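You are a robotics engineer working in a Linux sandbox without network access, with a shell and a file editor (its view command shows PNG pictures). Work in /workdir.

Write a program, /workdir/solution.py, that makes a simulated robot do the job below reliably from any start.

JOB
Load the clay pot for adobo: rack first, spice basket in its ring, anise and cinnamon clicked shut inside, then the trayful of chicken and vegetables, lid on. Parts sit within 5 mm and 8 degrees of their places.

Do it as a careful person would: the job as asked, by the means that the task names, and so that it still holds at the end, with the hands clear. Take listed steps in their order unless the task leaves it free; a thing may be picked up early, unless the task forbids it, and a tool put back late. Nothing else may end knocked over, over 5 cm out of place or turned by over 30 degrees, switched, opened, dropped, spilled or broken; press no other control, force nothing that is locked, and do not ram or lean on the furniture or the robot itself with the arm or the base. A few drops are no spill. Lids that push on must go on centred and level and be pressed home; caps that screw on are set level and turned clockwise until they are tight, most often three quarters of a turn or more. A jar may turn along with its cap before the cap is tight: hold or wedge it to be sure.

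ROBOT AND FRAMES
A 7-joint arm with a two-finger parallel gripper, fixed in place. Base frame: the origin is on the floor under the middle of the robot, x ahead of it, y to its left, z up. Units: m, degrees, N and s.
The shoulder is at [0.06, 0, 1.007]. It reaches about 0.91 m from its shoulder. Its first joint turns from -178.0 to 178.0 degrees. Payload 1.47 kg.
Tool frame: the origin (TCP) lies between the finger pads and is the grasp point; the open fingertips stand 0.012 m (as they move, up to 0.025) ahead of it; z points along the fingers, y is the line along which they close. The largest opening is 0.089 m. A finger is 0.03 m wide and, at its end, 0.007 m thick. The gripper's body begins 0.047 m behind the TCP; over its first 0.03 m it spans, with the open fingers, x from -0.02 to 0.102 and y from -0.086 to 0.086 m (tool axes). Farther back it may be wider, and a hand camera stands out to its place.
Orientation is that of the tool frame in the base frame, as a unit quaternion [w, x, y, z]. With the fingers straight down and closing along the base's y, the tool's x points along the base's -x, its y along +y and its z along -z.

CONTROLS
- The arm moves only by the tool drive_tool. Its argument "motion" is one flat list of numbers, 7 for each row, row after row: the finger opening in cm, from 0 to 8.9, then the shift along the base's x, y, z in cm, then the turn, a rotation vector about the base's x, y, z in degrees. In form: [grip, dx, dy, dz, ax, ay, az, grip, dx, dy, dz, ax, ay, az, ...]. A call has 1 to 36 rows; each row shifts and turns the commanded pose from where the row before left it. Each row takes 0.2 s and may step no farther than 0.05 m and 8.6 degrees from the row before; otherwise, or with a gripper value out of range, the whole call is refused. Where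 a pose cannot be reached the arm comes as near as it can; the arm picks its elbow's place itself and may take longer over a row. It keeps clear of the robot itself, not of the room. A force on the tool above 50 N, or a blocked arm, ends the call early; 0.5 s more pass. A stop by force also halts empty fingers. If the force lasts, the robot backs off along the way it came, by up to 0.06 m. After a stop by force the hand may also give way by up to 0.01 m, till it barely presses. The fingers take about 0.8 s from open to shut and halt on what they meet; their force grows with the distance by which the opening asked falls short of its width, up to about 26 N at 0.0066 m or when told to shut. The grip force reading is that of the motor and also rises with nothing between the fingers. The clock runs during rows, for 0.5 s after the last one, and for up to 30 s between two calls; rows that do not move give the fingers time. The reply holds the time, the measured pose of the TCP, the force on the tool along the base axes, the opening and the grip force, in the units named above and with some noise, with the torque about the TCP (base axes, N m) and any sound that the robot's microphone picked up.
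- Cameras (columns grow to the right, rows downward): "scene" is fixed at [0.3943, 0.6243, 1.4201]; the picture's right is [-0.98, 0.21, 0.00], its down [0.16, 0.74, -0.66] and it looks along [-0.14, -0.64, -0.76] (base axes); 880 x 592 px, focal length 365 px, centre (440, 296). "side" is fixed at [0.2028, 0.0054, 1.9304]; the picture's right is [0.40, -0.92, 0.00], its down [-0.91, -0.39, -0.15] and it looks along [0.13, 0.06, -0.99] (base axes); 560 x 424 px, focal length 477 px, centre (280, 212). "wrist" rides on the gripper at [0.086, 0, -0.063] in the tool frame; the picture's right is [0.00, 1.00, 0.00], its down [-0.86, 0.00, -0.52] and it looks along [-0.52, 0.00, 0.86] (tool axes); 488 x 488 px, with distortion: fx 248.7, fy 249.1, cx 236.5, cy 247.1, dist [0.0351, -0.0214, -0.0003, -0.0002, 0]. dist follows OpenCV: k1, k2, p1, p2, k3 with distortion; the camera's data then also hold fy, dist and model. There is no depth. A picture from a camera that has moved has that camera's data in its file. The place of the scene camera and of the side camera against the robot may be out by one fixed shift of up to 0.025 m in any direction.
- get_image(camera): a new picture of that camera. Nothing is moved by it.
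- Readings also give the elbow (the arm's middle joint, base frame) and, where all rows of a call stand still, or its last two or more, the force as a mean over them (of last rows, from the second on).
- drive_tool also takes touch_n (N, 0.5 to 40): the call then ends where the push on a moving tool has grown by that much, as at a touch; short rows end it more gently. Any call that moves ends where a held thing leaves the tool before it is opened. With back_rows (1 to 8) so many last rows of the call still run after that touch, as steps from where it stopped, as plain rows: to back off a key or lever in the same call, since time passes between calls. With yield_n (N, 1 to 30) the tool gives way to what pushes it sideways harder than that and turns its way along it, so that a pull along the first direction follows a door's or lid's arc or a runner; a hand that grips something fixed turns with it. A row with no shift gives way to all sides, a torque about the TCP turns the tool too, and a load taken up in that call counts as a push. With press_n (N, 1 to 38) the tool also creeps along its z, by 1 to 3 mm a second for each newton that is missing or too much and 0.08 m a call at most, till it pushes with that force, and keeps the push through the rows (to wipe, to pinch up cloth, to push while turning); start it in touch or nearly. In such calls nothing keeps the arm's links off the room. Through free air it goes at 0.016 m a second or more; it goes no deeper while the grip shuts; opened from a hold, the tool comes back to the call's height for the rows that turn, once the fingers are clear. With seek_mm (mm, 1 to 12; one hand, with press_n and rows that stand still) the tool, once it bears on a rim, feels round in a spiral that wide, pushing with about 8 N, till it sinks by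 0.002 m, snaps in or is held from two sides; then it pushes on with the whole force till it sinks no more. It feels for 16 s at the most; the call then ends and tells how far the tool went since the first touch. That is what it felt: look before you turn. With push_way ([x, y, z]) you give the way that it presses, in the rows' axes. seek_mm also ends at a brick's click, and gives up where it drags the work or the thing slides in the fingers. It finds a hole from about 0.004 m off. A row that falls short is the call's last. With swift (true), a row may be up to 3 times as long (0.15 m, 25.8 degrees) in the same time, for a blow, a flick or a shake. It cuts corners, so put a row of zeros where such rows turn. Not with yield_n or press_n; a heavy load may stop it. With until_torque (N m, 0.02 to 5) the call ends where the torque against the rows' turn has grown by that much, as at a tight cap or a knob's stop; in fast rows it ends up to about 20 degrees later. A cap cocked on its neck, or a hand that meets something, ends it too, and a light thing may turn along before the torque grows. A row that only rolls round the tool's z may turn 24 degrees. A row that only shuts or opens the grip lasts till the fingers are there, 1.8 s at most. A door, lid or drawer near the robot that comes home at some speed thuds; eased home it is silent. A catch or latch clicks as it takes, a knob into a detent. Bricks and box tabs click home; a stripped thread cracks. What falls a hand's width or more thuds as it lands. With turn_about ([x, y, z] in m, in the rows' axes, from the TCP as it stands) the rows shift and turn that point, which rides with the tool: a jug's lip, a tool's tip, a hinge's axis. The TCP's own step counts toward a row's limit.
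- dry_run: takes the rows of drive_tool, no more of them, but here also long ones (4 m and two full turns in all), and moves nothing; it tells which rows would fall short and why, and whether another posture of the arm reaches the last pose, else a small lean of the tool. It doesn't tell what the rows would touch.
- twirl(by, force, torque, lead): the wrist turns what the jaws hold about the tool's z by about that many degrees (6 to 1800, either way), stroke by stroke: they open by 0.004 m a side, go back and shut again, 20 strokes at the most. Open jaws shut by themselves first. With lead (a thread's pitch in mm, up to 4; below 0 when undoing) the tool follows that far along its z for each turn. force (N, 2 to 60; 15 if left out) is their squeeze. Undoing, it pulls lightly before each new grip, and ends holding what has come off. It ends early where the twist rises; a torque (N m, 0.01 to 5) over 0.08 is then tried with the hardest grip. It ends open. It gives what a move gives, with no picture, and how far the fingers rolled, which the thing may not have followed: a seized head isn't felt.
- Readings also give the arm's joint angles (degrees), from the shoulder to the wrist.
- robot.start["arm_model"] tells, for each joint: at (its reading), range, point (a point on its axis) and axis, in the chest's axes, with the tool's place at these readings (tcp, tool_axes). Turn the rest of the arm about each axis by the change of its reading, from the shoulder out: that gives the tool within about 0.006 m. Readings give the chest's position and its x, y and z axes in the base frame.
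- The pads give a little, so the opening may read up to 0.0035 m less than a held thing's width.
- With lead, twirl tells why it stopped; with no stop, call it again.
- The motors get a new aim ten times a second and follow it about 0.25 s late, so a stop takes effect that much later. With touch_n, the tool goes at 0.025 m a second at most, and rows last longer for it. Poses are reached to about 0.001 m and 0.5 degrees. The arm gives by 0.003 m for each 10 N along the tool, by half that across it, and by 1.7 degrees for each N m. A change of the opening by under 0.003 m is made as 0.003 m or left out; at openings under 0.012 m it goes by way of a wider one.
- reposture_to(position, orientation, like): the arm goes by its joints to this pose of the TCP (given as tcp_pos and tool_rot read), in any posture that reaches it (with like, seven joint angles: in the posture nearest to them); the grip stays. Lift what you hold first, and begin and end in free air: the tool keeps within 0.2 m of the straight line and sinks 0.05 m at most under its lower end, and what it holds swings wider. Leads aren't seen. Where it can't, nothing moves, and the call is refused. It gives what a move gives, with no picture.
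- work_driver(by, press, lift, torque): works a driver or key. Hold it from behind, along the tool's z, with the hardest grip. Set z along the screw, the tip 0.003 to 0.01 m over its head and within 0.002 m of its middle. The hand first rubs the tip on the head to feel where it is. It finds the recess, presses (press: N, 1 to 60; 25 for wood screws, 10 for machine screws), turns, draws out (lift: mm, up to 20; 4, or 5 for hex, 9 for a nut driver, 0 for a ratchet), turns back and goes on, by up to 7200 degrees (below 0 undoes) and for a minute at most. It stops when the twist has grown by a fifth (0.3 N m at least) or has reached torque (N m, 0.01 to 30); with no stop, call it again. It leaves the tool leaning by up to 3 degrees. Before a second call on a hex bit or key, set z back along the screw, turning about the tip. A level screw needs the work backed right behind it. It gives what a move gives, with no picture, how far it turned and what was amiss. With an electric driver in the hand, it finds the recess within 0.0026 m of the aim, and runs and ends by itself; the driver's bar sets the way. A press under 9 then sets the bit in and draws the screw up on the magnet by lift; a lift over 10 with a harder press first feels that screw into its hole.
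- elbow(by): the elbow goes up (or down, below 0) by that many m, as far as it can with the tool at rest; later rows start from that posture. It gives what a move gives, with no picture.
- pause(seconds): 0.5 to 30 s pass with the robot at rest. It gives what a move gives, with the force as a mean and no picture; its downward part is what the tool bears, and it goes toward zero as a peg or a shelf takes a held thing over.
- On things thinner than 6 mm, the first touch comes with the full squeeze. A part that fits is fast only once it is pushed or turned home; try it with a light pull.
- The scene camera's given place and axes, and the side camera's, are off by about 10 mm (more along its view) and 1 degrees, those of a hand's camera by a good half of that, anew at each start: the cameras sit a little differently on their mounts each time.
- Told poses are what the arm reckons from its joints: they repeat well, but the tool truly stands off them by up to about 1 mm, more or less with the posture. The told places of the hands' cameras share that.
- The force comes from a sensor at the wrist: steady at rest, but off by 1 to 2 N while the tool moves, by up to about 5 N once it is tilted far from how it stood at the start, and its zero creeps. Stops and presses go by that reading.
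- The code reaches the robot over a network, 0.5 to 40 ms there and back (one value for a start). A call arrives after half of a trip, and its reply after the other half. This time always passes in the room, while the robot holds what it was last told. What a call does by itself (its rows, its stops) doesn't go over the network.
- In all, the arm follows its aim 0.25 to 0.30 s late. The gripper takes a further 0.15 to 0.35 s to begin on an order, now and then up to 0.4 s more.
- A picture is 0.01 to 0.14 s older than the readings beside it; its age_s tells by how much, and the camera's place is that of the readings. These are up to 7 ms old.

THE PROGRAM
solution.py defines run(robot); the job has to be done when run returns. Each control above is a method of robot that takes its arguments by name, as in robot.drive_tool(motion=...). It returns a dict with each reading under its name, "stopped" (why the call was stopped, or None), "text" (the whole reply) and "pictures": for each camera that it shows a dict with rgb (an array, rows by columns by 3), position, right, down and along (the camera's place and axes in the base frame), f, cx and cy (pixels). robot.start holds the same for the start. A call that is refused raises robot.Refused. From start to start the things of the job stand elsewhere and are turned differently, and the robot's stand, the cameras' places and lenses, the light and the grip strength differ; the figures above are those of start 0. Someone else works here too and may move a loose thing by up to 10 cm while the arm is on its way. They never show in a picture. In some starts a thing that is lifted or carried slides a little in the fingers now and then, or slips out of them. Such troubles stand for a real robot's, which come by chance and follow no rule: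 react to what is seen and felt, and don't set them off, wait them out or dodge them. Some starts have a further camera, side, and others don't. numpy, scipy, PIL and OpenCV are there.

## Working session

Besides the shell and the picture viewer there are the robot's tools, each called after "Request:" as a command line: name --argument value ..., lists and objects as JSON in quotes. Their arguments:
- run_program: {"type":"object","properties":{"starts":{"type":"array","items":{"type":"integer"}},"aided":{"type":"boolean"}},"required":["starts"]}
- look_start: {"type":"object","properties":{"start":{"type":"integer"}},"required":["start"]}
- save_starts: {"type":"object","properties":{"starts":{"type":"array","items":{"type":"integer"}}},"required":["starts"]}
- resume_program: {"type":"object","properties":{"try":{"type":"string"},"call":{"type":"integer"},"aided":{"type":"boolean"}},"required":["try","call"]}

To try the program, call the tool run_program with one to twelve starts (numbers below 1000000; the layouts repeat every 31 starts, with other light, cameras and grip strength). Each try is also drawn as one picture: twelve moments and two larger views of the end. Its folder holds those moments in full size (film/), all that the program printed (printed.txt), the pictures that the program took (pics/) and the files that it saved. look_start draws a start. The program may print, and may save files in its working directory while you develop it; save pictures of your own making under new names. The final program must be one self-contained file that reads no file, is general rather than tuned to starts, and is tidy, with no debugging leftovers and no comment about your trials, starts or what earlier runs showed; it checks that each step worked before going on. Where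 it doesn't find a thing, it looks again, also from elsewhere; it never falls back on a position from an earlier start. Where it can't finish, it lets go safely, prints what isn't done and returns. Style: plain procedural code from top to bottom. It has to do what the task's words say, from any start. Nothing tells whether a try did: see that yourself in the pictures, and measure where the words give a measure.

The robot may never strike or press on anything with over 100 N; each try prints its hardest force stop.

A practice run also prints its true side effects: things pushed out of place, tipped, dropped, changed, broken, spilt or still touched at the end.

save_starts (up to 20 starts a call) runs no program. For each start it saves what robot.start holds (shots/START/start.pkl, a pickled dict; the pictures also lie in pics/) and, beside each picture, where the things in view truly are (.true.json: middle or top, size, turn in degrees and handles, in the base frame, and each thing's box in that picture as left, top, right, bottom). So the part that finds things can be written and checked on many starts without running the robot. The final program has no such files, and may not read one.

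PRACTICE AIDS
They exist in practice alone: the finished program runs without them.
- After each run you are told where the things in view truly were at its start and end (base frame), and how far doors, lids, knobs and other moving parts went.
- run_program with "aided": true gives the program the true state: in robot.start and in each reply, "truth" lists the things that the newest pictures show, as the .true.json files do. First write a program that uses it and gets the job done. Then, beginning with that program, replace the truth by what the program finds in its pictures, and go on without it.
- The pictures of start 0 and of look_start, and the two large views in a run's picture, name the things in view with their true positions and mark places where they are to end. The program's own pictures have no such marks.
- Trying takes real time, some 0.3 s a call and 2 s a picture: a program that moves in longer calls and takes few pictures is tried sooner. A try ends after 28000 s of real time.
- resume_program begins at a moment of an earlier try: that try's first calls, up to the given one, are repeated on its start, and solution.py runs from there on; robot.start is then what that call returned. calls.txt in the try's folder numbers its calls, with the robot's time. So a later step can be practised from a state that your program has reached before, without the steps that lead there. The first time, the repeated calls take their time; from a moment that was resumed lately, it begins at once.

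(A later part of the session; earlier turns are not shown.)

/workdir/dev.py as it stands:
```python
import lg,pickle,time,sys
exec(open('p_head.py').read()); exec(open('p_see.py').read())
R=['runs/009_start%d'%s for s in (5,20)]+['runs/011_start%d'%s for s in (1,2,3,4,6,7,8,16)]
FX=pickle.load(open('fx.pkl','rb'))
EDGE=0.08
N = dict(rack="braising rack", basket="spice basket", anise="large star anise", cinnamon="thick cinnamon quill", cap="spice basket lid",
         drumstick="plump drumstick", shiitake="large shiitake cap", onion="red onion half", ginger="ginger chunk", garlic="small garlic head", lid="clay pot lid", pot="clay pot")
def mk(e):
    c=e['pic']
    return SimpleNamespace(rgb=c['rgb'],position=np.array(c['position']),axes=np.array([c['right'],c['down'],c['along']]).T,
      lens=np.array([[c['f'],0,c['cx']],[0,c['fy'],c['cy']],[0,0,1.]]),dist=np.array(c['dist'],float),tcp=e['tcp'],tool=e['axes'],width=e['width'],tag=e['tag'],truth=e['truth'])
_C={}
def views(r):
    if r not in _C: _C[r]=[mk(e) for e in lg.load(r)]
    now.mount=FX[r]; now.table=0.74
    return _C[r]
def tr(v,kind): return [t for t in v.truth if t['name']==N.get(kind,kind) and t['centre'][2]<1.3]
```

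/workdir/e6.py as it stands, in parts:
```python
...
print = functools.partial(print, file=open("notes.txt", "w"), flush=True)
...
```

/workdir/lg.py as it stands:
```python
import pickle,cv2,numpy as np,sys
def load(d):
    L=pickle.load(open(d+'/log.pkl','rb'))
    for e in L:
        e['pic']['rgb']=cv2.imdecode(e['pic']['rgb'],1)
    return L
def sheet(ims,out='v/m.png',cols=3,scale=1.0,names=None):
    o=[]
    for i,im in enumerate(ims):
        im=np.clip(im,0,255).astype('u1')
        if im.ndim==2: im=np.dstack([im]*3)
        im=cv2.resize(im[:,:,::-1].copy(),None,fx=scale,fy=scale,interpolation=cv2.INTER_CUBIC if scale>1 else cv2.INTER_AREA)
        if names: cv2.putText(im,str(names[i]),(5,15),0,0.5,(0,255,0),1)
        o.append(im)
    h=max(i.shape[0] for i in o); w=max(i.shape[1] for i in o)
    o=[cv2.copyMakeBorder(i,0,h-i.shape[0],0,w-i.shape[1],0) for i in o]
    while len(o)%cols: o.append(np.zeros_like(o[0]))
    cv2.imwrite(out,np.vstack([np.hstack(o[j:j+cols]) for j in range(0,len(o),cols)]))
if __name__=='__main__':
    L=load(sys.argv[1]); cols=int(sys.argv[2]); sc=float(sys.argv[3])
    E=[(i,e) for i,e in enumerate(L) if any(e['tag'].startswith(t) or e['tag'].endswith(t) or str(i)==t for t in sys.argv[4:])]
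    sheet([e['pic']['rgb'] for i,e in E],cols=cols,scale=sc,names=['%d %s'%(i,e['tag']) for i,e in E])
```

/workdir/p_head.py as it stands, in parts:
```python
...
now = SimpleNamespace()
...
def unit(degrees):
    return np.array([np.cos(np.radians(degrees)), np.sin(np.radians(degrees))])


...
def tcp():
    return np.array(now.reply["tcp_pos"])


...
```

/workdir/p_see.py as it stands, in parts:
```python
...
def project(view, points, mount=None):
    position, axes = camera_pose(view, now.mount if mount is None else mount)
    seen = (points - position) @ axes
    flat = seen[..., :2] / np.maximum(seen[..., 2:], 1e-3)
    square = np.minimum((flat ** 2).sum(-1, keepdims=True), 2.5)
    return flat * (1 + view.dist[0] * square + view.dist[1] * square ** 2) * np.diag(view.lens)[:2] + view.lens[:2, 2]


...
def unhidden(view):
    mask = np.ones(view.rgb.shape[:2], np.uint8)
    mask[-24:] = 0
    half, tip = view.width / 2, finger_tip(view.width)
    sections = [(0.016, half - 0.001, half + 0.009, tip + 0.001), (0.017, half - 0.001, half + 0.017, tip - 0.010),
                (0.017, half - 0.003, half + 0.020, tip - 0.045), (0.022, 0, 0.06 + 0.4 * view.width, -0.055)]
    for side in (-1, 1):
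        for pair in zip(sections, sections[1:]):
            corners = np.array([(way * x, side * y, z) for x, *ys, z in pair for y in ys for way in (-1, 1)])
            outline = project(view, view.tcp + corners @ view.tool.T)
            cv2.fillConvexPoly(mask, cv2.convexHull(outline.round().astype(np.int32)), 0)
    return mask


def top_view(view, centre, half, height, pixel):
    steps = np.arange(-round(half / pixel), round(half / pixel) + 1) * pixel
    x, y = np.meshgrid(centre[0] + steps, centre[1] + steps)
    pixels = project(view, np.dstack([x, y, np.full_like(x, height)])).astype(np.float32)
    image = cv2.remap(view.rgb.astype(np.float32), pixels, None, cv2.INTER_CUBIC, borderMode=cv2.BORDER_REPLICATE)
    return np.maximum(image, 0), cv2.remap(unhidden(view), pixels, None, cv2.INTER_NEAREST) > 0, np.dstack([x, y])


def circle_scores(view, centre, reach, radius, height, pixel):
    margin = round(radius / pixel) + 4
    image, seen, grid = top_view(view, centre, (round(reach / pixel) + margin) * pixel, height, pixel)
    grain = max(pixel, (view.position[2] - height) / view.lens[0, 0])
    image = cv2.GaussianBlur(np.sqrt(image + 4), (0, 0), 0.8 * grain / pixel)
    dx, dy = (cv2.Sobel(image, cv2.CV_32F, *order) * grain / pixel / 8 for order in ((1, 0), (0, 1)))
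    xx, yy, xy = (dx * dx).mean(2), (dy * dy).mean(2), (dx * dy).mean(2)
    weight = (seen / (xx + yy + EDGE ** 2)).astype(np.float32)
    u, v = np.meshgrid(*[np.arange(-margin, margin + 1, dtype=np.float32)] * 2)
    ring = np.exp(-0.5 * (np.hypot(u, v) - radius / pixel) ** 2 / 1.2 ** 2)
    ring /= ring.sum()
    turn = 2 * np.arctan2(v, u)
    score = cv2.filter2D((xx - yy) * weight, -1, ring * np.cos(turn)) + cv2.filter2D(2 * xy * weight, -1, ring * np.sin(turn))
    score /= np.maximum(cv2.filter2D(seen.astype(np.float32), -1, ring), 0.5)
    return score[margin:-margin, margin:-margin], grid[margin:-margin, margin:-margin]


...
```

View /workdir/v/m.png

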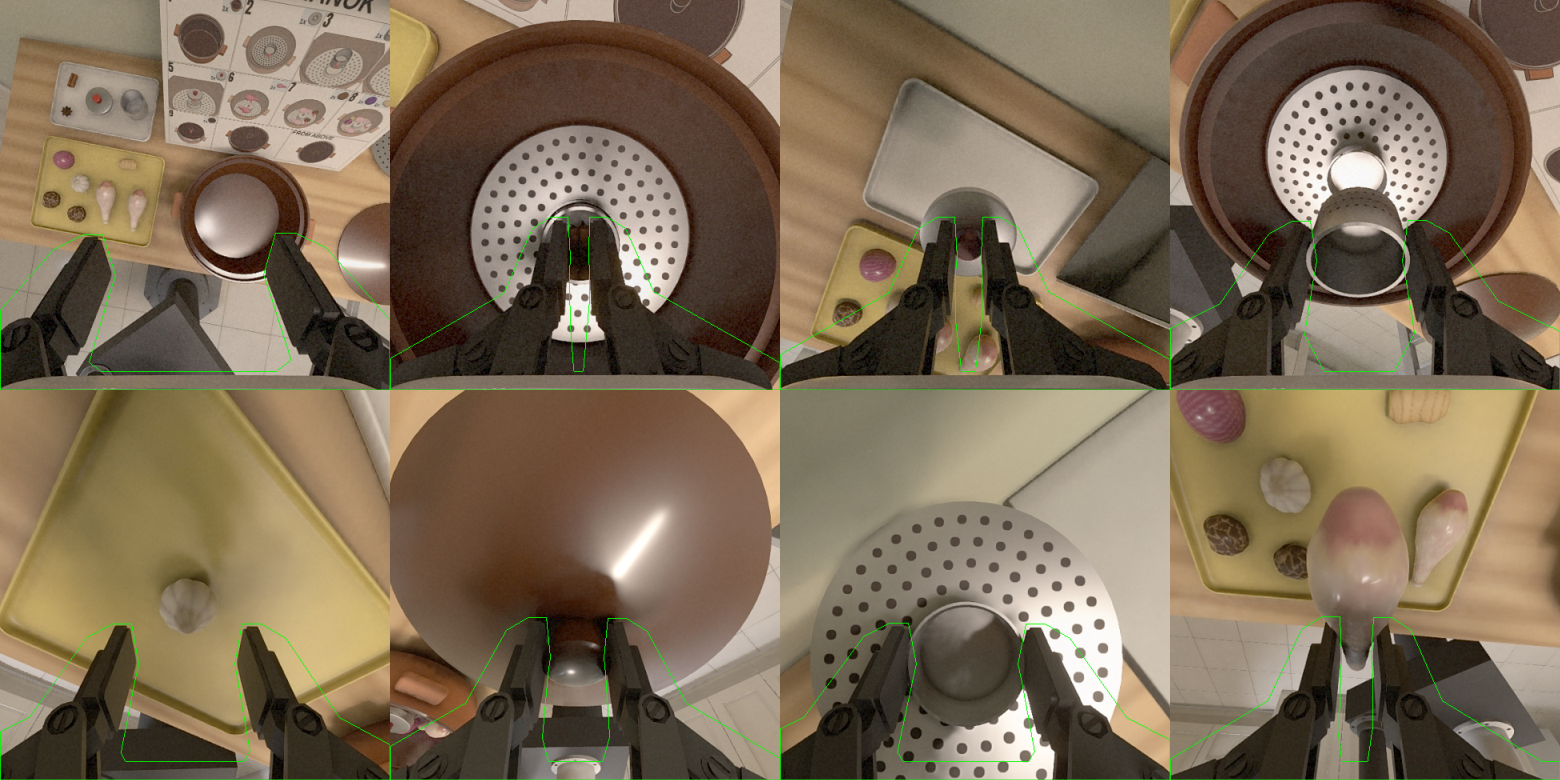

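```bash
kill -- -$(cat /tmp/bash_jobs.1000/9681c388b433/pid); cd /workdir; nproc; cat > t2.py <<'EOF'
from dev import *
from scipy.ndimage import maximum_filter
def prof(v,c,rs,z):
    a=np.radians(np.arange(0,360,4)); out=[]
    g=cv2.GaussianBlur(np.sqrt(v.rgb.astype('f')+4),(0,0),0.7); m=unhidden(v)
    def smp(rr):
        P=np.dstack([c[0]+rr[:,None]*np.cos(a),c[1]+rr[:,None]*np.sin(a),np.full((len(rr),len(a)),z)]); uv=project(v,P).astype('f')
        return cv2.remap(g,uv,None,cv2.INTER_LINEAR),cv2.remap(m,uv,None,cv2.INTER_NEAREST)
    d=0.5*(v.position[2]-z)/249
    (A,ma),(B,mb)=smp(rs-d),smp(rs+d); e=np.sqrt(((A-B)**2).mean(2)); e=e/(e+0.4)
    return (e*ma*mb).sum(1)/np.maximum((ma*mb).sum(1),30)
for kind,tags,rs,hs in (('pot',['calib','done rack','done cap'],np.arange(.096,.136,.0005),np.arange(0.004,.09,.002)),('lid',['over lid','lane lid','near lid','high lid'],np.arange(.118,.128,.0005),np.arange(0,.016,.001)),('lid',['over lid','near lid','high lid'],np.arange(.012,.022,.0005),np.arange(0.036,.056,.001)),
      ('basket',['over basket','near basket','high basket','done basket'],np.arange(.023,.031,.00025),np.arange(0.032,.044,.001)),('cap',['over cap','near cap','high cap','done cap'],np.arange(.027,.034,.00025),np.arange(0.002,.014,.001)),('cap',['over cap','near cap','high cap','done cap'],np.arange(.007,.011,.00025),np.arange(0.017,.027,.001)),
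      ('rack',['over rack','near rack','high rack','done rack'],np.arange(.026,.034,.00025),np.arange(0.02,.03,.001)),('rack',['over rack','near rack','high rack','done rack'],np.arange(.092,.1,.00025),np.arange(0.0,.012,.001))):
    S=np.zeros((len(hs),len(rs))); n=0
    for r in R[2:5]+R[7:]:
        for v in views(r):
            if v.tag in tags and tr(v,kind):
                t=tr(v,kind)[0]; n+=1
                for i,h in enumerate(hs): S[i]+=prof(v,t['centre'],rs,t['foot_top_z'][0]+h)
    S/=n
    print(kind,n,[(float(round(rs[j],4)),float(round(hs[i],3)),float(round(S[i,j],2))) for i,j in zip(*np.nonzero((maximum_filter(S,5)==S)&(S>0.25)))])
EOF
time timeout 500 python3 t2.py
```

```text
2
pot 42 [(0.1005, 0.008, 0.62), (0.1335, 0.056, 0.4), (0.1155, 0.072, 0.58), (0.124, 0.072, 0.57), (0.131, 0.08, 0.61), (0.1255, 0.082, 0.59), (0.1295, 0.082, 0.62)]
lid 24 [(0.1225, 0.004, 0.58)]
lid 18 [(0.018, 0.05, 0.31)]
basket 24 [(0.0248, 0.037, 0.69), (0.0273, 0.037, 0.65)]
cap 24 [(0.032, 0.002, 0.41), (0.031, 0.008, 0.47)]
cap 24 [(0.009, 0.02, 0.61), (0.0075, 0.023, 0.59)]
rack 26 [(0.031, 0.024, 0.59)]
rack 26 [(0.096, 0.006, 0.56)]bash: kill: (-2355) - No such process

real	0m16.136s
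user	0m12.409s
sys	0m3.790s
```

```bash
cd /workdir; cat > t3.py <<'EOF'
from dev import *
import collections
OUT=collections.defaultdict(list)
def chroma(im): 
    l=np.log(im+2); return np.dstack([l[...,0]-l[...,1],l[...,2]-l[...,1],l[...,1]])
for r in R:
    V=views(r)
    card=[t for v in V for t in tr(v,'leaflet')][0]; f=card['yaw']+90; foot=np.array(card['centre'][:2])-0.096*unit(f)
    a,h=np.meshgrid(np.arange(-.2,.2,.004),np.arange(.02,.2,.004)); P=np.dstack([foot+a[...,None]*unit(f+90)+0.558*h[...,None]*unit(f),0.74+h])
    S=[]
    for v in V[:3]:
        uv=project(v,P).astype('f'); m=cv2.remap(unhidden(v),uv,None,cv2.INTER_NEAREST)>0; S.append(cv2.remap(v.rgb,uv,None,cv2.INTER_LINEAR)[m])
    S=np.vstack(S).astype(float); W=np.median(S[S.sum(1)>np.percentile(S.sum(1),60)],0); print(r[9:],W,end='; ')
    for v in V:
        if v.tag.split()[0] not in('lane','over','near') and v.tag!='survey': continue
        for kind,rad in (('anise',.006),('cinnamon',.005),('drumstick',.012),('shiitake',.014),('onion',.016),('ginger',.009),('garlic',.012),('cap',.005),('yellow tray',.1),('white tray',.06),('wood',.03)):
            for t in tr(v,kind if kind!='wood' else 'yellow tray'):
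                c=np.array(t['centre'])
                if t['foot_top_z'][0]>0.747: continue
                if kind=='wood': c[:2]+=0.19*unit(f+90)
                z=t['foot_top_z'][1]-0.003 if 'tray' not in t['name'] else 0.744
                im,seen,g=top_view(v,c,rad,z,rad/10)
                if seen.mean()<0.95: continue
                C=chroma(im/W*200)[np.linalg.norm(g-c[:2],axis=2)<=rad]
                OUT[kind].append(np.r_[np.median(C,0),C.std(0)])
print()
for k,a in OUT.items():
    a=np.array(a); print('%-12s'%k,len(a),*[np.percentile(a[:,i],[1,10,50,90,99]).round(2) for i in range(3)],np.median(a[:,3:],0).round(2))
pickle.dump(dict(OUT),open('col.pkl','wb'))
im=np.full((700,900,3),255,'u1'); cols=dict(zip(OUT,[(0,0,0),(150,70,0),(255,0,255),(90,90,0),(120,0,160),(255,140,0),(0,160,160),(255,0,0),(200,200,0),(130,130,130),(0,160,0)]))
for i,(k,a) in enumerate(OUT.items()):
    for p in a: cv2.circle(im,(int(150+p[0]*400),int(150-p[1]*400)),2,cols[k],-1)
    cv2.putText(im,k,(750,20+20*i),0,.6,cols[k],2)
lg.sheet([im],cols=1)
EOF
timeout 500 python3 t3.py
```

```text
start5 [175. 154. 132.]; start20 [182. 160. 136.]; start1 [185. 162. 138.]; start2 [178. 155. 134.]; start3 [175. 158. 138.]; start4 [164. 141. 116.]; start6 [183. 167. 143.]; start7 [137. 123. 107.]; start8 [125. 111.  98.]; start16 [201. 192. 180.]; 
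anise        67 [0.08 0.41 0.48 0.57 0.63] [-0.7  -0.68 -0.62 -0.47 -0.1 ] [2.45 2.71 3.12 3.42 4.2 ] [0.18 0.28 0.26]
cinnamon     76 [0.33 0.48 0.51 0.57 0.61] [-0.85 -0.77 -0.7  -0.59 -0.35] [3.22 3.36 3.58 3.77 3.91] [0.23 0.32 0.65]
drumstick    163 [0.09 0.1  0.11 0.13 0.21] [-0.83 -0.5  -0.07 -0.04 -0.03] [4.11 4.5  4.98 5.23 5.33] [0.03 0.14 0.11]
shiitake     205 [0.16 0.22 0.25 0.29 0.32] [-0.55 -0.48 -0.41 -0.34 -0.29] [3.31 3.53 3.84 4.19 4.42] [0.1  0.26 0.39]
onion        117 [0.31 0.47 0.56 0.6  0.64] [0.1  0.18 0.24 0.27 0.29] [3.71 3.85 4.08 4.38 4.67] [0.16 0.18 0.3 ]
ginger       141 [0.18 0.19 0.2  0.21 0.22] [-0.47 -0.45 -0.42 -0.4  -0.37] [4.45 4.6  4.92 5.09 5.22] [0.02 0.05 0.1 ]
garlic       185 [0.04 0.05 0.06 0.08 0.1 ] [-0.42 -0.27 -0.14 -0.1  -0.08] [4.38 4.59 4.87 5.11 5.25] [0.03 0.1  0.17]
cap          109 [0.42 0.52 0.93 1.33 1.37] [-0.34 -0.3  -0.08  0.02  0.04] [3.39 3.48 3.79 4.28 4.59] [0.05 0.04 0.06]
yellow tray  41 [0.08 0.08 0.09 0.11 0.12] [-0.6  -0.56 -0.45 -0.4  -0.37] [4.77 4.81 4.96 5.1  5.21] [0.08 0.17 0.36]
white tray   41 [-0.02 -0.02 -0.01 -0.   -0.  ] [-0.04 -0.03 -0.01 -0.    0.01] [4.7  4.81 4.98 5.13 5.2 ] [0.16 0.05 0.38]
wood         94 [0.19 0.2  0.22 0.23 0.24] [-0.44 -0.42 -0.33 -0.31 -0.29] [4.13 4.24 4.65 4.9  5.01] [0.02 0.03 0.1 ]
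```

View /workdir/v/m.png

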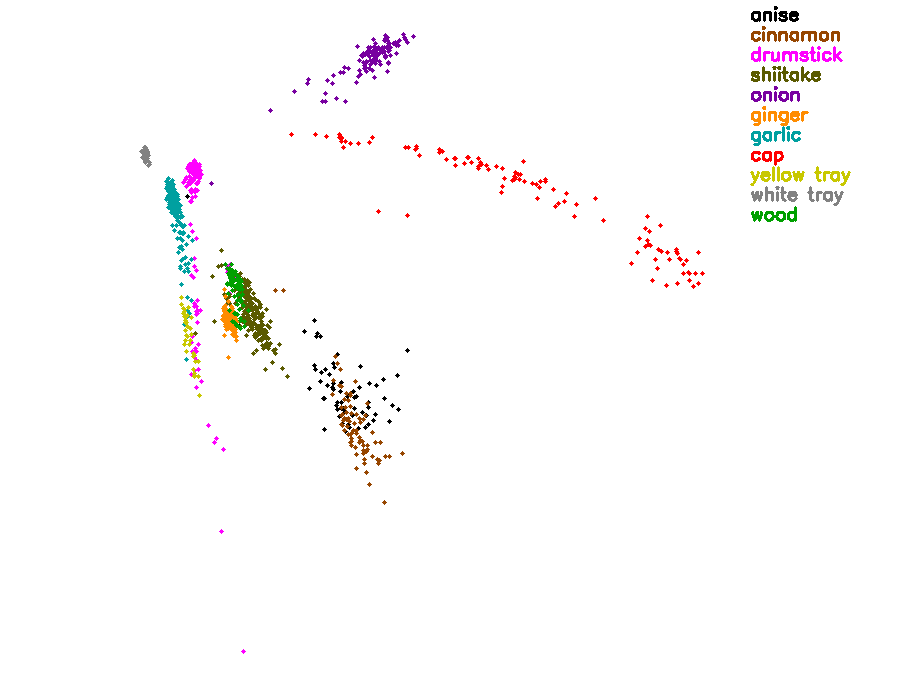

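```bash
cd /workdir; cat > t4.py <<'EOF'
from dev import *
ims=[];nm=[]
for r,ph in ((R[2],'over'),(R[5],'over'),(R[9],'near'),(R[8],'done')):
    V=views(r)
    for kind in ('anise','cinnamon','drumstick','shiitake','onion','ginger','garlic'):
        vs=[v for v in V if v.tag==ph+' '+kind] or [v for v in V if v.tag=='lane basket']; v=vs[0]
        T=tr(v,kind)
        if not T: ims.append(np.zeros((241,241,3))); nm.append(''); continue
        t=min(T,key=lambda t:np.linalg.norm(v.tcp[:2]-t['centre'][:2]))
        im,seen,g=top_view(v,t['centre'],0.06,t['centre'][2],0.0005)
        im=(255*np.clip(im/255,0,1)**0.7).astype('u1'); cv2.drawMarker(im,(120,120),(0,255,0),0,8)
        for k in range(20,241,20): cv2.line(im,(k,235),(k,240),(0,255,0))
        ims.append(im); nm.append(kind)
lg.sheet(ims,cols=7,names=nm)
EOF
python3 t4.py
```

```text
(no output)
```

View /workdir/v/m.png

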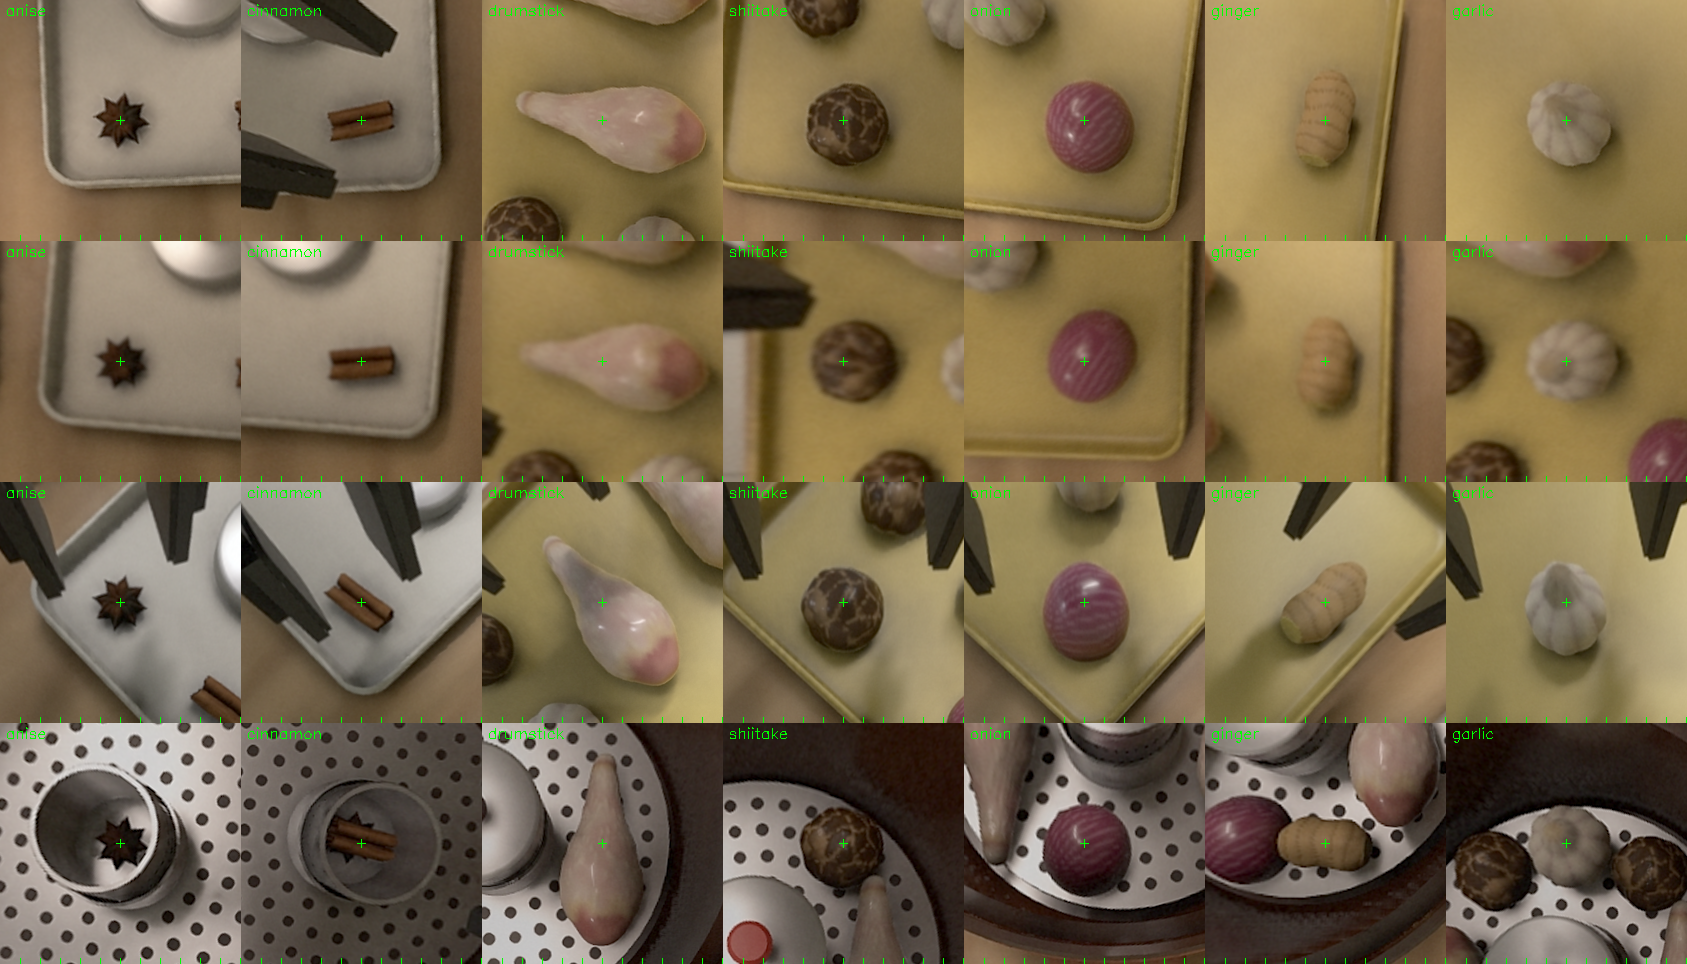

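```bash
cd /workdir; python3 - <<'EOF'
s=open('p_see.py').read()
s=s[:s.index('def circle_scores')]
s=s.replace('''sections = [(0.016, half - 0.001, half + 0.009, tip + 0.001), (0.017, half - 0.001, half + 0.017, tip - 0.010),
                (0.017, half - 0.003, half + 0.020, tip - 0.045), (0.022, 0, 0.06 + 0.4 * view.width, -0.055)]''',
'''sections = [(0.016, half - 0.001, half + 0.009, tip + 0.001), (0.016, half - 0.001, half + 0.014, tip - 0.012),
                (0.016, half - 0.002, half + 0.018, tip - 0.045), (0.018, 0.004, 0.06 + 0.4 * view.width, -0.055)]''')
s+='''def edge_field(view, image, seen, height, pixel):
    grain = max(1, (view.position[2] - height) / view.lens[0, 0] / pixel)
    image = cv2.GaussianBlur(np.sqrt(image + 4), (0, 0), 0.8 * grain)
    dx, dy = (cv2.Sobel(image, cv2.CV_32F, *order) * grain / 8 for order in ((1, 0), (0, 1)))
    xx, yy, xy = (dx * dx).mean(2), (dy * dy).mean(2), (dx * dy).mean(2)
    weight = seen / (xx + yy + EDGE ** 2)
    return np.float32((xx - yy) * weight), np.float32(2 * xy * weight)


def outline_distance(discs, turn, pixel):
    offsets, radii = np.array(discs).T
    size = round((np.abs(offsets) + radii).max() / pixel) + 7
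    x, y = np.meshgrid(*[np.arange(-size, size + 1) * pixel] * 2)
    along = np.unique(np.linspace(offsets[0], offsets[-1], 16))
    return np.min([np.hypot(x - offset * unit(turn)[0], y - offset * unit(turn)[1]) - radius
                   for offset, radius in zip(along, np.interp(along, offsets, radii))], axis=0) / pixel


def weighted(values, weights, factor=1):
    return cv2.filter2D(np.float32(values), -1, np.float32(factor * weights / weights.sum()), borderType=cv2.BORDER_CONSTANT)


def edge_match(field, seen, distance):
    band = np.exp(-0.5 * (distance / 1.2) ** 2)
    ny, nx = np.gradient(distance)
    score = weighted(field[0], band, nx * nx - ny * ny) + weighted(field[1], band, 2 * nx * ny)
    return score / np.maximum(weighted(seen, band), 0.5)


def peak(score, grid):
    row, column = np.unravel_index(score.argmax(), score.shape)
    near = np.s_[max(row - 3, 0):row + 4, max(column - 3, 0):column + 4]
    weight = np.maximum(score[near] - 0.9 * score.max(), 1e-9)
    return np.tensordot(weight, grid[near], 2) / weight.sum(), score.max()


def round_scores(view, kind, centre, reach, foot, pixel):
    scores = []
    for radius, height in CIRCLES[kind]:
        margin = round(radius / pixel) + 4
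        image, seen, grid = top_view(view, centre, (round(reach / pixel) + margin) * pixel, foot + height, pixel)
        field = edge_field(view, image, seen, foot + height, pixel)
        inner = np.s_[margin:-margin, margin:-margin]
        scores.append(edge_match(field, seen, outline_distance([(0, radius)], 0, pixel))[inner])
    return np.mean(scores, axis=0), grid[inner]


def likeness(image, seen, colours, pixel):
    logs = np.log(cv2.GaussianBlur(image, (0, 0), 0.0012 / pixel) * 200 / now.white + 2)
    green = logs[..., 1]
    around = cv2.medianBlur(np.uint8(40 * np.where(seen, green, np.median(green))), 2 * round(0.04 / pixel) + 1) / 40
    tones = np.dstack([logs[..., 0] - green, logs[..., 2] - green, green - around])
    return seen * np.max([np.exp(-0.5 * (((tones - mean) / spread) ** 2).sum(2) / 1.5 ** 2) for mean, spread in colours], axis=0)


def piece_scores(view, kind, centre, reach, foot, pixel):
    discs, height, colours = LOOKS[kind]
    image, seen, grid = top_view(view, centre, reach + 0.06, foot + height, pixel)
    field, alike = edge_field(view, image, seen, foot + height, pixel), likeness(image, seen, colours, pixel)
    turns = np.arange(0, {1: 1, 2: 180}.get(len(discs), 360), 10)
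    scores = []
    for turn in turns:
        distance = outline_distance(discs, turn, pixel)
        inside, outside = 1.0 * (distance < 0), 1.0 * ((distance > 1) & (distance < 6))
        colour = weighted(alike, inside) / np.maximum(weighted(seen, inside), 0.8)
        scores.append(colour * (0.6 + edge_match(field, seen, distance)) - 0.5 * weighted(alike, outside))
    near = np.linalg.norm(grid - centre[:2], axis=2) <= reach
    return np.array(scores) * near, grid, turns
'''
open('p_see.py','w').write(s)
open('p_tab.py','w').write('''
CIRCLES = {
    "pot": [(0.1005, 0.008), (0.1155, 0.072), (0.1255, 0.082), (0.130, 0.082)],
    "lid": [(0.1225, 0.004)],
    "rack": [(0.096, 0.006), (0.031, 0.0245)],
    "basket": [(0.0248, 0.0375), (0.0273, 0.0375)],
    "cap": [(0.031, 0.0075), (0.009, 0.020), (0.0078, 0.023)],
}
LOOKS = {
    "anise": ([(0, 0.0115)], 0.004, [((0.42, -0.55, -1.7), (0.15, 0.2, 0.45))]),
    "cinnamon": ([(-0.010, 0.0075), (0.010, 0.0075)], 0.005, [((0.48, -0.66, -1.2), (0.13, 0.2, 0.45))]),
    "drumstick": ([(-0.037, 0.006), (-0.012, 0.012), (0.020, 0.021), (0.036, 0.016)], 0.017,
                  [((0.12, -0.12, 0), (0.035, 0.1, 0.5)), ((0.3, -0.1, -0.3), (0.09, 0.1, 0.5))]),
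    "shiitake": ([(0, 0.0205)], 0.009, [((0.25, -0.42, -1.1), (0.07, 0.15, 0.4))]),
    "onion": ([(0, 0.0215)], 0.007, [((0.53, 0.2, -0.8), (0.15, 0.15, 0.8))]),
    "ginger": ([(-0.011, 0.0125), (0.011, 0.0125)], 0.009, [((0.2, -0.44, 0), (0.03, 0.09, 0.4))]),
    "garlic": ([(0, 0.020)], 0.015, [((0.06, -0.16, 0), (0.022, 0.1, 0.5))]),
}
''')
d=open('dev.py').read()
d=d.replace("exec(open('p_see.py').read())","exec(open('p_tab.py').read()); exec(open('p_see.py').read())")
d=d.replace("now.table=0.74\n","now.table=0.74; now.white=white(_C[r])\n")
d+='''
def white(V):
    card=[t for v in V for t in tr(v,'leaflet')][0]; f=card['yaw']+90; foot=np.array(card['centre'][:2])-0.096*unit(f)
    a,h=np.meshgrid(np.arange(-.2,.2,.004),np.arange(.02,.2,.004)); P=np.dstack([foot+a[...,None]*unit(f+90)+0.558*h[...,None]*unit(f),0.74+h])
    S=[]
    for v in V[:3]:
        uv=project(v,P).astype('f'); m=cv2.remap(unhidden(v),uv,None,cv2.INTER_NEAREST)>0; S.append(cv2.remap(v.rgb,uv,None,cv2.INTER_LINEAR)[m])
    S=np.vstack(S).astype(float); return np.median(S[S.sum(1)>np.percentile(S.sum(1),60)],0)
'''
open('dev.py','w').write(d)
EOF
cat > t5.py <<'EOF'
from dev import *
import collections
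O=collections.defaultdict(list)
for r in R:
  for v in views(r):
    ph,_,kind=v.tag.partition(' ')
    jobs=[]
    if kind in CIRCLES and ph in('lane','over','near','high','above','close','done'): jobs.append((kind,ph))
    if v.tag in('calib','above rack','above basket','above lid','above garlic','done garlic'): jobs.append(('pot',v.tag))
    if v.tag in('above basket','close basket','above cap','above garlic','close garlic'): jobs.append(('rack',v.tag))
    for kind,ph in jobs:
        if not tr(v,kind): continue
        t=tr(v,kind)[0]; c=np.array(t['centre'][:2]); px=0.001 if kind in('pot','lid','rack') else 0.0005
        held=t['foot_top_z'][0]>0.76 and ph!='done'
        S,g=round_scores(v,kind,c+0.0003,0.02 if held else 0.08,t['foot_top_z'][0],px)
        d=np.linalg.norm(g-c,axis=2); p,s=peak(S*(d<0.006),g)
        O[kind,ph].append([1e3*np.linalg.norm(p-c),s,S[d>0.008].max()])
for k in sorted(O):
    a=np.array(O[k]); print('%-28s'%str(k),len(a),'err med %.1f max %.1f  score min %.2f med %.2f  false max %.2f  wrong %d'%(np.median(a[:,0]),a[:,0].max(),a[:,1].min(),np.median(a[:,1]),a[:,2].max(),(a[:,2]>a[:,1]).sum()))
EOF
time timeout 550 python3 t5.py
```

```text
('basket', 'above')          10 err med 0.8 max 1.8  score min 0.66 med 0.83  false max 0.50  wrong 0
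('basket', 'close')          10 err med 1.0 max 1.9  score min 0.84 med 0.88  false max 0.42  wrong 0
('basket', 'done')           10 err med 1.7 max 3.4  score min 0.74 med 0.78  false max 0.55  wrong 0
('basket', 'high')           10 err med 0.9 max 2.6  score min 0.85 med 0.90  false max 0.47  wrong 0
('basket', 'lane')           10 err med 0.9 max 5.4  score min 0.43 med 0.67  false max 0.53  wrong 1
('basket', 'near')           10 err med 0.9 max 2.6  score min 0.86 med 0.89  false max 0.64  wrong 0
('basket', 'over')           10 err med 1.1 max 2.6  score min 0.88 med 0.90  false max 0.58  wrong 0
('cap', 'above')             8 err med 0.8 max 1.3  score min 0.51 med 0.55  false max 0.35  wrong 0
('cap', 'close')             8 err med 0.9 max 1.0  score min 0.50 med 0.53  false max 0.31  wrong 0
('cap', 'done')              8 err med 0.7 max 1.5  score min 0.79 med 0.81  false max 0.48  wrong 0
('cap', 'high')              8 err med 0.7 max 1.7  score min 0.51 med 0.56  false max 0.34  wrong 0
('cap', 'lane')              8 err med 1.8 max 5.4  score min 0.23 med 0.81  false max 0.77  wrong 2
('cap', 'near')              8 err med 0.6 max 1.7  score min 0.71 med 0.78  false max 0.47  wrong 0
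('cap', 'over')              8 err med 0.5 max 2.5  score min 0.80 med 0.83  false max 0.49  wrong 0
('lid', 'above')             8 err med 2.0 max 3.1  score min 0.57 med 0.78  false max 0.40  wrong 0
('lid', 'close')             8 err med 1.8 max 2.7  score min 0.49 med 0.77  false max 0.34  wrong 0
('lid', 'done')              8 err med 2.0 max 4.3  score min 0.82 med 0.88  false max 0.83  wrong 0
('lid', 'high')              8 err med 1.3 max 3.8  score min 0.69 med 0.81  false max 0.42  wrong 0
('lid', 'lane')              8 err med 1.1 max 2.7  score min 0.91 med 0.94  false max 0.42  wrong 0
('lid', 'near')              8 err med 1.1 max 2.4  score min 0.87 med 0.91  false max 0.39  wrong 0
('lid', 'over')              8 err med 1.0 max 2.5  score min 0.90 med 0.92  false max 0.40  wrong 0
('pot', 'above basket')      10 err med 0.5 max 1.9  score min 0.69 med 0.73  false max 0.59  wrong 0
('pot', 'above garlic')      8 err med 1.0 max 2.8  score min 0.49 med 0.56  false max 0.43  wrong 0
('pot', 'above lid')         8 err med 4.0 max 4.3  score min 0.09 med 0.11  false max 0.14  wrong 6
('pot', 'above rack')        10 err med 1.8 max 4.5  score min 0.25 med 0.31  false max 0.39  wrong 1
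('pot', 'calib')             50 err med 0.7 max 3.0  score min 0.72 med 0.83  false max 0.58  wrong 0
('pot', 'done garlic')       8 err med 0.8 max 2.7  score min 0.64 med 0.69  false max 0.56  wrong 0
('rack', 'above')            10 err med 0.9 max 1.8  score min 0.68 med 0.78  false max 0.57  wrong 0
('rack', 'above basket')     10 err med 0.5 max 2.5  score min 0.59 med 0.65  false max 0.54  wrong 0
('rack', 'above cap')        8 err med 0.8 max 3.1  score min 0.59 med 0.63  false max 0.56  wrong 0
('rack', 'above garlic')     8 err med 3.6 max 4.0  score min 0.51 med 0.57  false max 0.60  wrong 0
('rack', 'close')            10 err med 1.2 max 2.1  score min 0.72 med 0.83  false max 0.46  wrong 0
('rack', 'close basket')     10 err med 0.8 max 2.1  score min 0.59 med 0.60  false max 0.58  wrong 0
('rack', 'close garlic')     8 err med 0.7 max 5.1  score min 0.35 med 0.39  false max 0.38  wrong 1
('rack', 'done')             10 err med 0.8 max 2.9  score min 0.83 med 0.85  false max 0.61  wrong 0
('rack', 'high')             10 err med 1.0 max 2.1  score min 0.60 med 0.72  false max 0.40  wrong 0
('rack', 'lane')             10 err med 1.2 max 2.6  score min 0.59 med 0.70  false max 0.50  wrong 0
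('rack', 'near')             11 err med 1.4 max 2.2  score min 0.76 med 0.81  false max 0.49  wrong 0
('rack', 'over')             11 err med 1.4 max 2.6  score min 0.79 med 0.83  false max 0.48  wrong 0
real	0m45.713s
user	0m42.691s
sys	0m3.938s
```

```bash
cd /workdir; sed -i 's/    return np.mean(scores, axis=0), grid\[inner\]/    return np.prod(np.maximum(scores, 0.02), axis=0) ** (1 \/ len(scores)), grid[inner]/' p_see.py; cat > t6.py <<'EOF'
from dev import *
import collections
from multiprocessing import Pool
cv2.setNumThreads(1)
def job(r):
  O=[]
  for i,v in enumerate(views(r)):
    ph,_,kind=v.tag.partition(' ')
    jobs=[]
    if kind in LOOKS and ph in('over','near','done'): jobs.append((kind,ph))
    if v.tag=='lane basket': jobs+=[(k,'far') for k in LOOKS]
    for kind,ph in jobs:
        T=tr(v,kind)
        if not T: continue
        t=min(T,key=lambda t:np.linalg.norm(v.tcp[:2]-t['centre'][:2])); c=np.array(t['centre'][:2])
        if ph=='far' and top_view(v,c,0.03,0.75,0.003)[1].mean()<0.95: continue
        foot=t['foot_top_z'][0] if kind!='drumstick' else t['centre'][2]-0.018
        S,g,turns=piece_scores(v,kind,c+0.0003,0.11,foot,0.001); S=S.max(0)
        d=np.linalg.norm(g-c,axis=2); p,s=peak(S*(d<0.008),g)
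        dd=np.min([np.linalg.norm(g-u['centre'][:2],axis=2) for u in T],0)
        F=S*(dd>(0.06 if kind=='drumstick' else 0.025)); q,f=peak(F,g)
        who=min(v.truth,key=lambda u:np.linalg.norm(q-u['centre'][:2]))
        O.append(((kind,ph),[1e3*np.linalg.norm(p-c),s,f],who['name'].split()[-1] if np.linalg.norm(q-who['centre'][:2])<0.04 else 'bg',r[9:],i))
  return O
if __name__=='__main__':
  O=collections.defaultdict(list)
  for o in Pool(2).map(job,R):
    for k,*x in o: O[k].append(x)
  for k in sorted(O):
    a=np.array([x[0] for x in O[k]]); w=O[k][a[:,2].argmax()]; m=O[k][a[:,1].argmin()]
    print('%-22s'%str(k),len(a),'err med %.1f max %.1f  score min %.2f med %.2f  false med %.2f max %.2f  wrong %d'%(np.median(a[:,0]),a[:,0].max(),a[:,1].min(),np.median(a[:,1]),np.median(a[:,2]),a[:,2].max(),(a[:,2]>a[:,1]).sum()),w[1:],m[2:])
EOF
time timeout 550 python3 t6.py
```

```text
('anise', 'done')      9 err med 1.5 max 2.7  score min 0.13 med 0.35  false med 0.22 max 0.47  wrong 1 ['anise', 'start4', 43] ['start16', 43]
('anise', 'near')      15 err med 2.5 max 3.7  score min 0.33 med 0.49  false med 0.36 max 0.43  wrong 0 ['quill', 'start16', 34] ['start8', 36]
('anise', 'over')      15 err med 2.6 max 3.3  score min 0.36 med 0.52  false med 0.36 max 0.40  wrong 0 ['quill', 'start16', 33] ['start8', 35]
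('cinnamon', 'done')   8 err med 1.4 max 3.1  score min 0.31 med 0.46  false med 0.18 max 0.28  wrong 0 ['quill', 'start3', 55] ['start16', 55]
('cinnamon', 'near')   9 err med 1.2 max 1.6  score min 0.81 med 0.86  false med 0.17 max 0.30  wrong 0 ['bg', 'start8', 48] ['start7', 46]
('cinnamon', 'over')   9 err med 1.3 max 2.1  score min 0.80 med 0.84  false med 0.13 max 0.23  wrong 0 ['bg', 'start7', 45] ['start3', 45]
('drumstick', 'done')  16 err med 1.5 max 3.2  score min 0.60 med 0.68  false med 0.56 max 0.65  wrong 1 ['bg', 'start1', 91] ['start8', 93]
('drumstick', 'far')   10 err med 1.7 max 4.6  score min 0.65 med 0.74  false med 0.24 max 0.31  wrong 0 ['bg', 'start8', 22] ['start8', 22]
('drumstick', 'near')  16 err med 1.0 max 2.5  score min 0.69 med 0.74  false med 0.31 max 0.46  wrong 0 ['bg', 'start16', 82] ['start5', 82]
('drumstick', 'over')  16 err med 1.3 max 3.7  score min 0.76 med 0.83  false med 0.28 max 0.53  wrong 0 ['bg', 'start16', 81] ['start8', 71]
('garlic', 'done')     8 err med 2.0 max 4.2  score min 0.36 med 0.41  false med 0.09 max 0.20  wrong 0 ['bg', 'start16', 151] ['start7', 151]
('garlic', 'far')      10 err med 2.5 max 4.2  score min 0.83 med 0.87  false med 0.14 max 0.20  wrong 0 ['drumstick', 'start8', 22] ['start20', 20]
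('garlic', 'near')     8 err med 3.8 max 4.4  score min 0.52 med 0.55  false med 0.11 max 0.22  wrong 0 ['bg', 'start16', 142] ['start7', 142]
('garlic', 'over')     8 err med 2.5 max 5.0  score min 0.60 med 0.67  false med 0.11 max 0.18  wrong 0 ['bg', 'start16', 141] ['start7', 141]
('ginger', 'done')     8 err med 1.5 max 6.3  score min 0.48 med 0.66  false med 0.36 max 0.52  wrong 1 ['bg', 'start20', 139] ['start20', 139]
('ginger', 'far')      10 err med 2.6 max 5.6  score min 0.60 med 0.68  false med 0.45 max 0.62  wrong 0 ['bg', 'start5', 20] ['start7', 20]
('ginger', 'near')     8 err med 2.7 max 3.8  score min 0.64 med 0.77  false med 0.61 max 0.68  wrong 0 ['bg', 'start2', 130] ['start8', 139]
('ginger', 'over')     8 err med 2.8 max 4.0  score min 0.62 med 0.77  false med 0.49 max 0.65  wrong 0 ['bg', 'start5', 129] ['start8', 138]
('onion', 'done')      8 err med 1.1 max 2.0  score min 0.48 med 0.57  false med 0.11 max 0.13  wrong 0 ['drumstick', 'start16', 127] ['start7', 127]
('onion', 'far')       4 err med 1.0 max 1.7  score min 0.89 med 0.93  false med 0.06 max 0.06  wrong 0 ['half', 'start7', 20] ['start7', 20]
('onion', 'near')      8 err med 2.0 max 4.2  score min 0.78 med 0.82  false med 0.05 max 0.07  wrong 0 ['half', 'start3', 118] ['start5', 118]
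('onion', 'over')      8 err med 0.7 max 3.2  score min 0.82 med 0.89  false med 0.04 max 0.07  wrong 0 ['half', 'start20', 117] ['start2', 117]
('shiitake', 'done')   16 err med 2.9 max 5.3  score min 0.16 med 0.26  false med 0.06 max 0.10  wrong 0 ['bg', 'start3', 115] ['start8', 105]
('shiitake', 'far')    9 err med 1.8 max 4.1  score min 0.55 med 0.64  false med 0.14 max 0.17  wrong 0 ['bg', 'start2', 20] ['start8', 22]
('shiitake', 'near')   17 err med 1.9 max 3.0  score min 0.46 med 0.55  false med 0.15 max 0.25  wrong 0 ['head', 'start16', 94] ['start5', 106]
('shiitake', 'over')   17 err med 1.9 max 3.0  score min 0.54 med 0.64  false med 0.10 max 0.19  wrong 0 ['head', 'start16', 93] ['start5', 93]
real	1m16.720s
user	2m3.789s
sys	0m1.497s
```

```bash
cd /workdir; cat > t7.py <<'EOF'
from dev import *
import collections
from multiprocessing import Pool
cv2.setNumThreads(1)
def job(r):
  O=[]
  for i,v in enumerate(views(r)):
    ph,_,kind=v.tag.partition(' ')
    if kind in LOOKS and ph in('over','near','done'):
        T=tr(v,kind)
        if not T: continue
        t=min(T,key=lambda t:np.linalg.norm(v.tcp[:2]-t['centre'][:2])); c=np.array(t['centre'][:2])
        foot=t['foot_top_z'][0] if kind!='drumstick' else t['centre'][2]-0.018
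        S,g,turns=piece_scores(v,kind,c+0.0003,0.008,foot,0.001); p,s=peak(S.max(0),g); turn=turns[S.max((1,2)).argmax()]
        discs,height,_=LOOKS[kind]; pixel=0.001
        image,seen,grid=top_view(v,p,0.1,foot+height,pixel)
        logs = np.log(cv2.GaussianBlur(image, (0, 0), 0.0012 / pixel) * 200 / now.white + 2); green = logs[..., 1]
        around = cv2.medianBlur(np.uint8(40 * np.where(seen, green, np.median(green))), 2 * round(0.04 / pixel) + 1) / 40
        tones = np.dstack([logs[..., 0] - green, logs[..., 2] - green, green - around])
        D=outline_distance(discs,turn,pixel); k=len(D)//2
        tz=tones[100-k:101+k,100-k:101+k][D<-1]
        w=v.position[:2]-c; tan=np.linalg.norm(w)/(v.position[2]-foot); w/=np.linalg.norm(w)
        O.append(((kind,ph=='done'),tz[::5],[1e3*(p-c)@w/tan,1e3*(p-c)@[-w[1],w[0]]]))
  return O
if __name__=='__main__':
  O=collections.defaultdict(list)
  for o in Pool(2).map(job,R):
    for k,*x in o: O[k].append(x)
  for k in sorted(O):
    a=np.vstack([x[0] for x in O[k]]); e=np.array([x[1] for x in O[k]])
    print('%-22s'%str(k),*[np.percentile(a[:,i],[5,25,50,75,95]).round(2) for i in range(3)],'dz',np.median(e[:,0]).round(1),'side',np.median(e[:,1]).round(1))
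EOF
time timeout 550 python3 t7.py
```

```text
('anise', False)       [0.02 0.12 0.32 0.5  0.63] [-0.73 -0.57 -0.41 -0.16 -0.04] [-2.53 -2.08 -1.83 -1.55 -0.9 ] dz 4.1 side -0.6
('anise', True)        [-0.01  0.14  0.33  0.51  0.64] [-0.63 -0.46 -0.27 -0.06  0.05] [-2.35 -1.95 -1.74 -1.31 -0.15] dz 0.9 side 0.6
('cinnamon', False)    [0.25 0.42 0.48 0.56 0.69] [-0.88 -0.76 -0.66 -0.54 -0.28] [-1.78 -1.33 -1.04 -0.85 -0.58] dz 3.1 side 0.4
('cinnamon', True)     [0.32 0.44 0.48 0.54 0.66] [-0.75 -0.64 -0.55 -0.47 -0.27] [-1.38 -0.83 -0.52 -0.25  0.04] dz -2.5 side -0.4
('drumstick', False)   [0.07 0.11 0.13 0.17 0.43] [-0.33 -0.16 -0.09 -0.05 -0.02] [-0.45 -0.09  0.13  0.24  0.36] dz -1.5 side -0.3
('drumstick', True)    [0.09 0.12 0.15 0.18 0.45] [-0.19 -0.09 -0.06 -0.05 -0.02] [-0.48 -0.1   0.19  0.38  0.61] dz -0.4 side -0.3
('garlic', False)      [0.02 0.04 0.05 0.07 0.1 ] [-0.29 -0.21 -0.16 -0.12 -0.08] [-0.45 -0.27 -0.14  0.01  0.15] dz -5.1 side 1.1
('garlic', True)       [0.03 0.05 0.06 0.08 0.11] [-0.16 -0.1  -0.07 -0.06 -0.04] [-0.27  0.31  0.75  1.27  1.64] dz -4.5 side 0.4
('ginger', False)      [0.14 0.19 0.2  0.22 0.24] [-0.65 -0.51 -0.45 -0.42 -0.37] [-0.42 -0.24 -0.16 -0.11 -0.05] dz -2.8 side 1.5
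('ginger', True)       [0.18 0.21 0.23 0.24 0.26] [-0.55 -0.47 -0.43 -0.39 -0.31] [-0.22  0.1   0.25  0.39  0.73] dz -3.5 side -0.0
('onion', False)       [0.31 0.49 0.55 0.61 0.7 ] [-0.15  0.06  0.15  0.21  0.28] [-1.08 -0.93 -0.77 -0.56 -0.23] dz -2.3 side 0.4
('onion', True)        [0.43 0.65 0.71 0.85 1.15] [0.08 0.25 0.3  0.34 0.4 ] [-1.94 -1.02 -0.52 -0.24  0.29] dz 1.5 side 0.0
('shiitake', False)    [0.18 0.24 0.3  0.37 0.48] [-0.94 -0.7  -0.55 -0.4  -0.27] [-1.74 -1.37 -1.09 -0.83 -0.52] dz 2.9 side -0.5
('shiitake', True)     [0.09 0.24 0.31 0.39 0.51] [-0.76 -0.55 -0.41 -0.28 -0.03] [-1.87 -1.06 -0.53  0.05  0.57] dz 6.0 side -0.7
real	0m21.436s
user	0m33.492s
sys	0m0.677s
```

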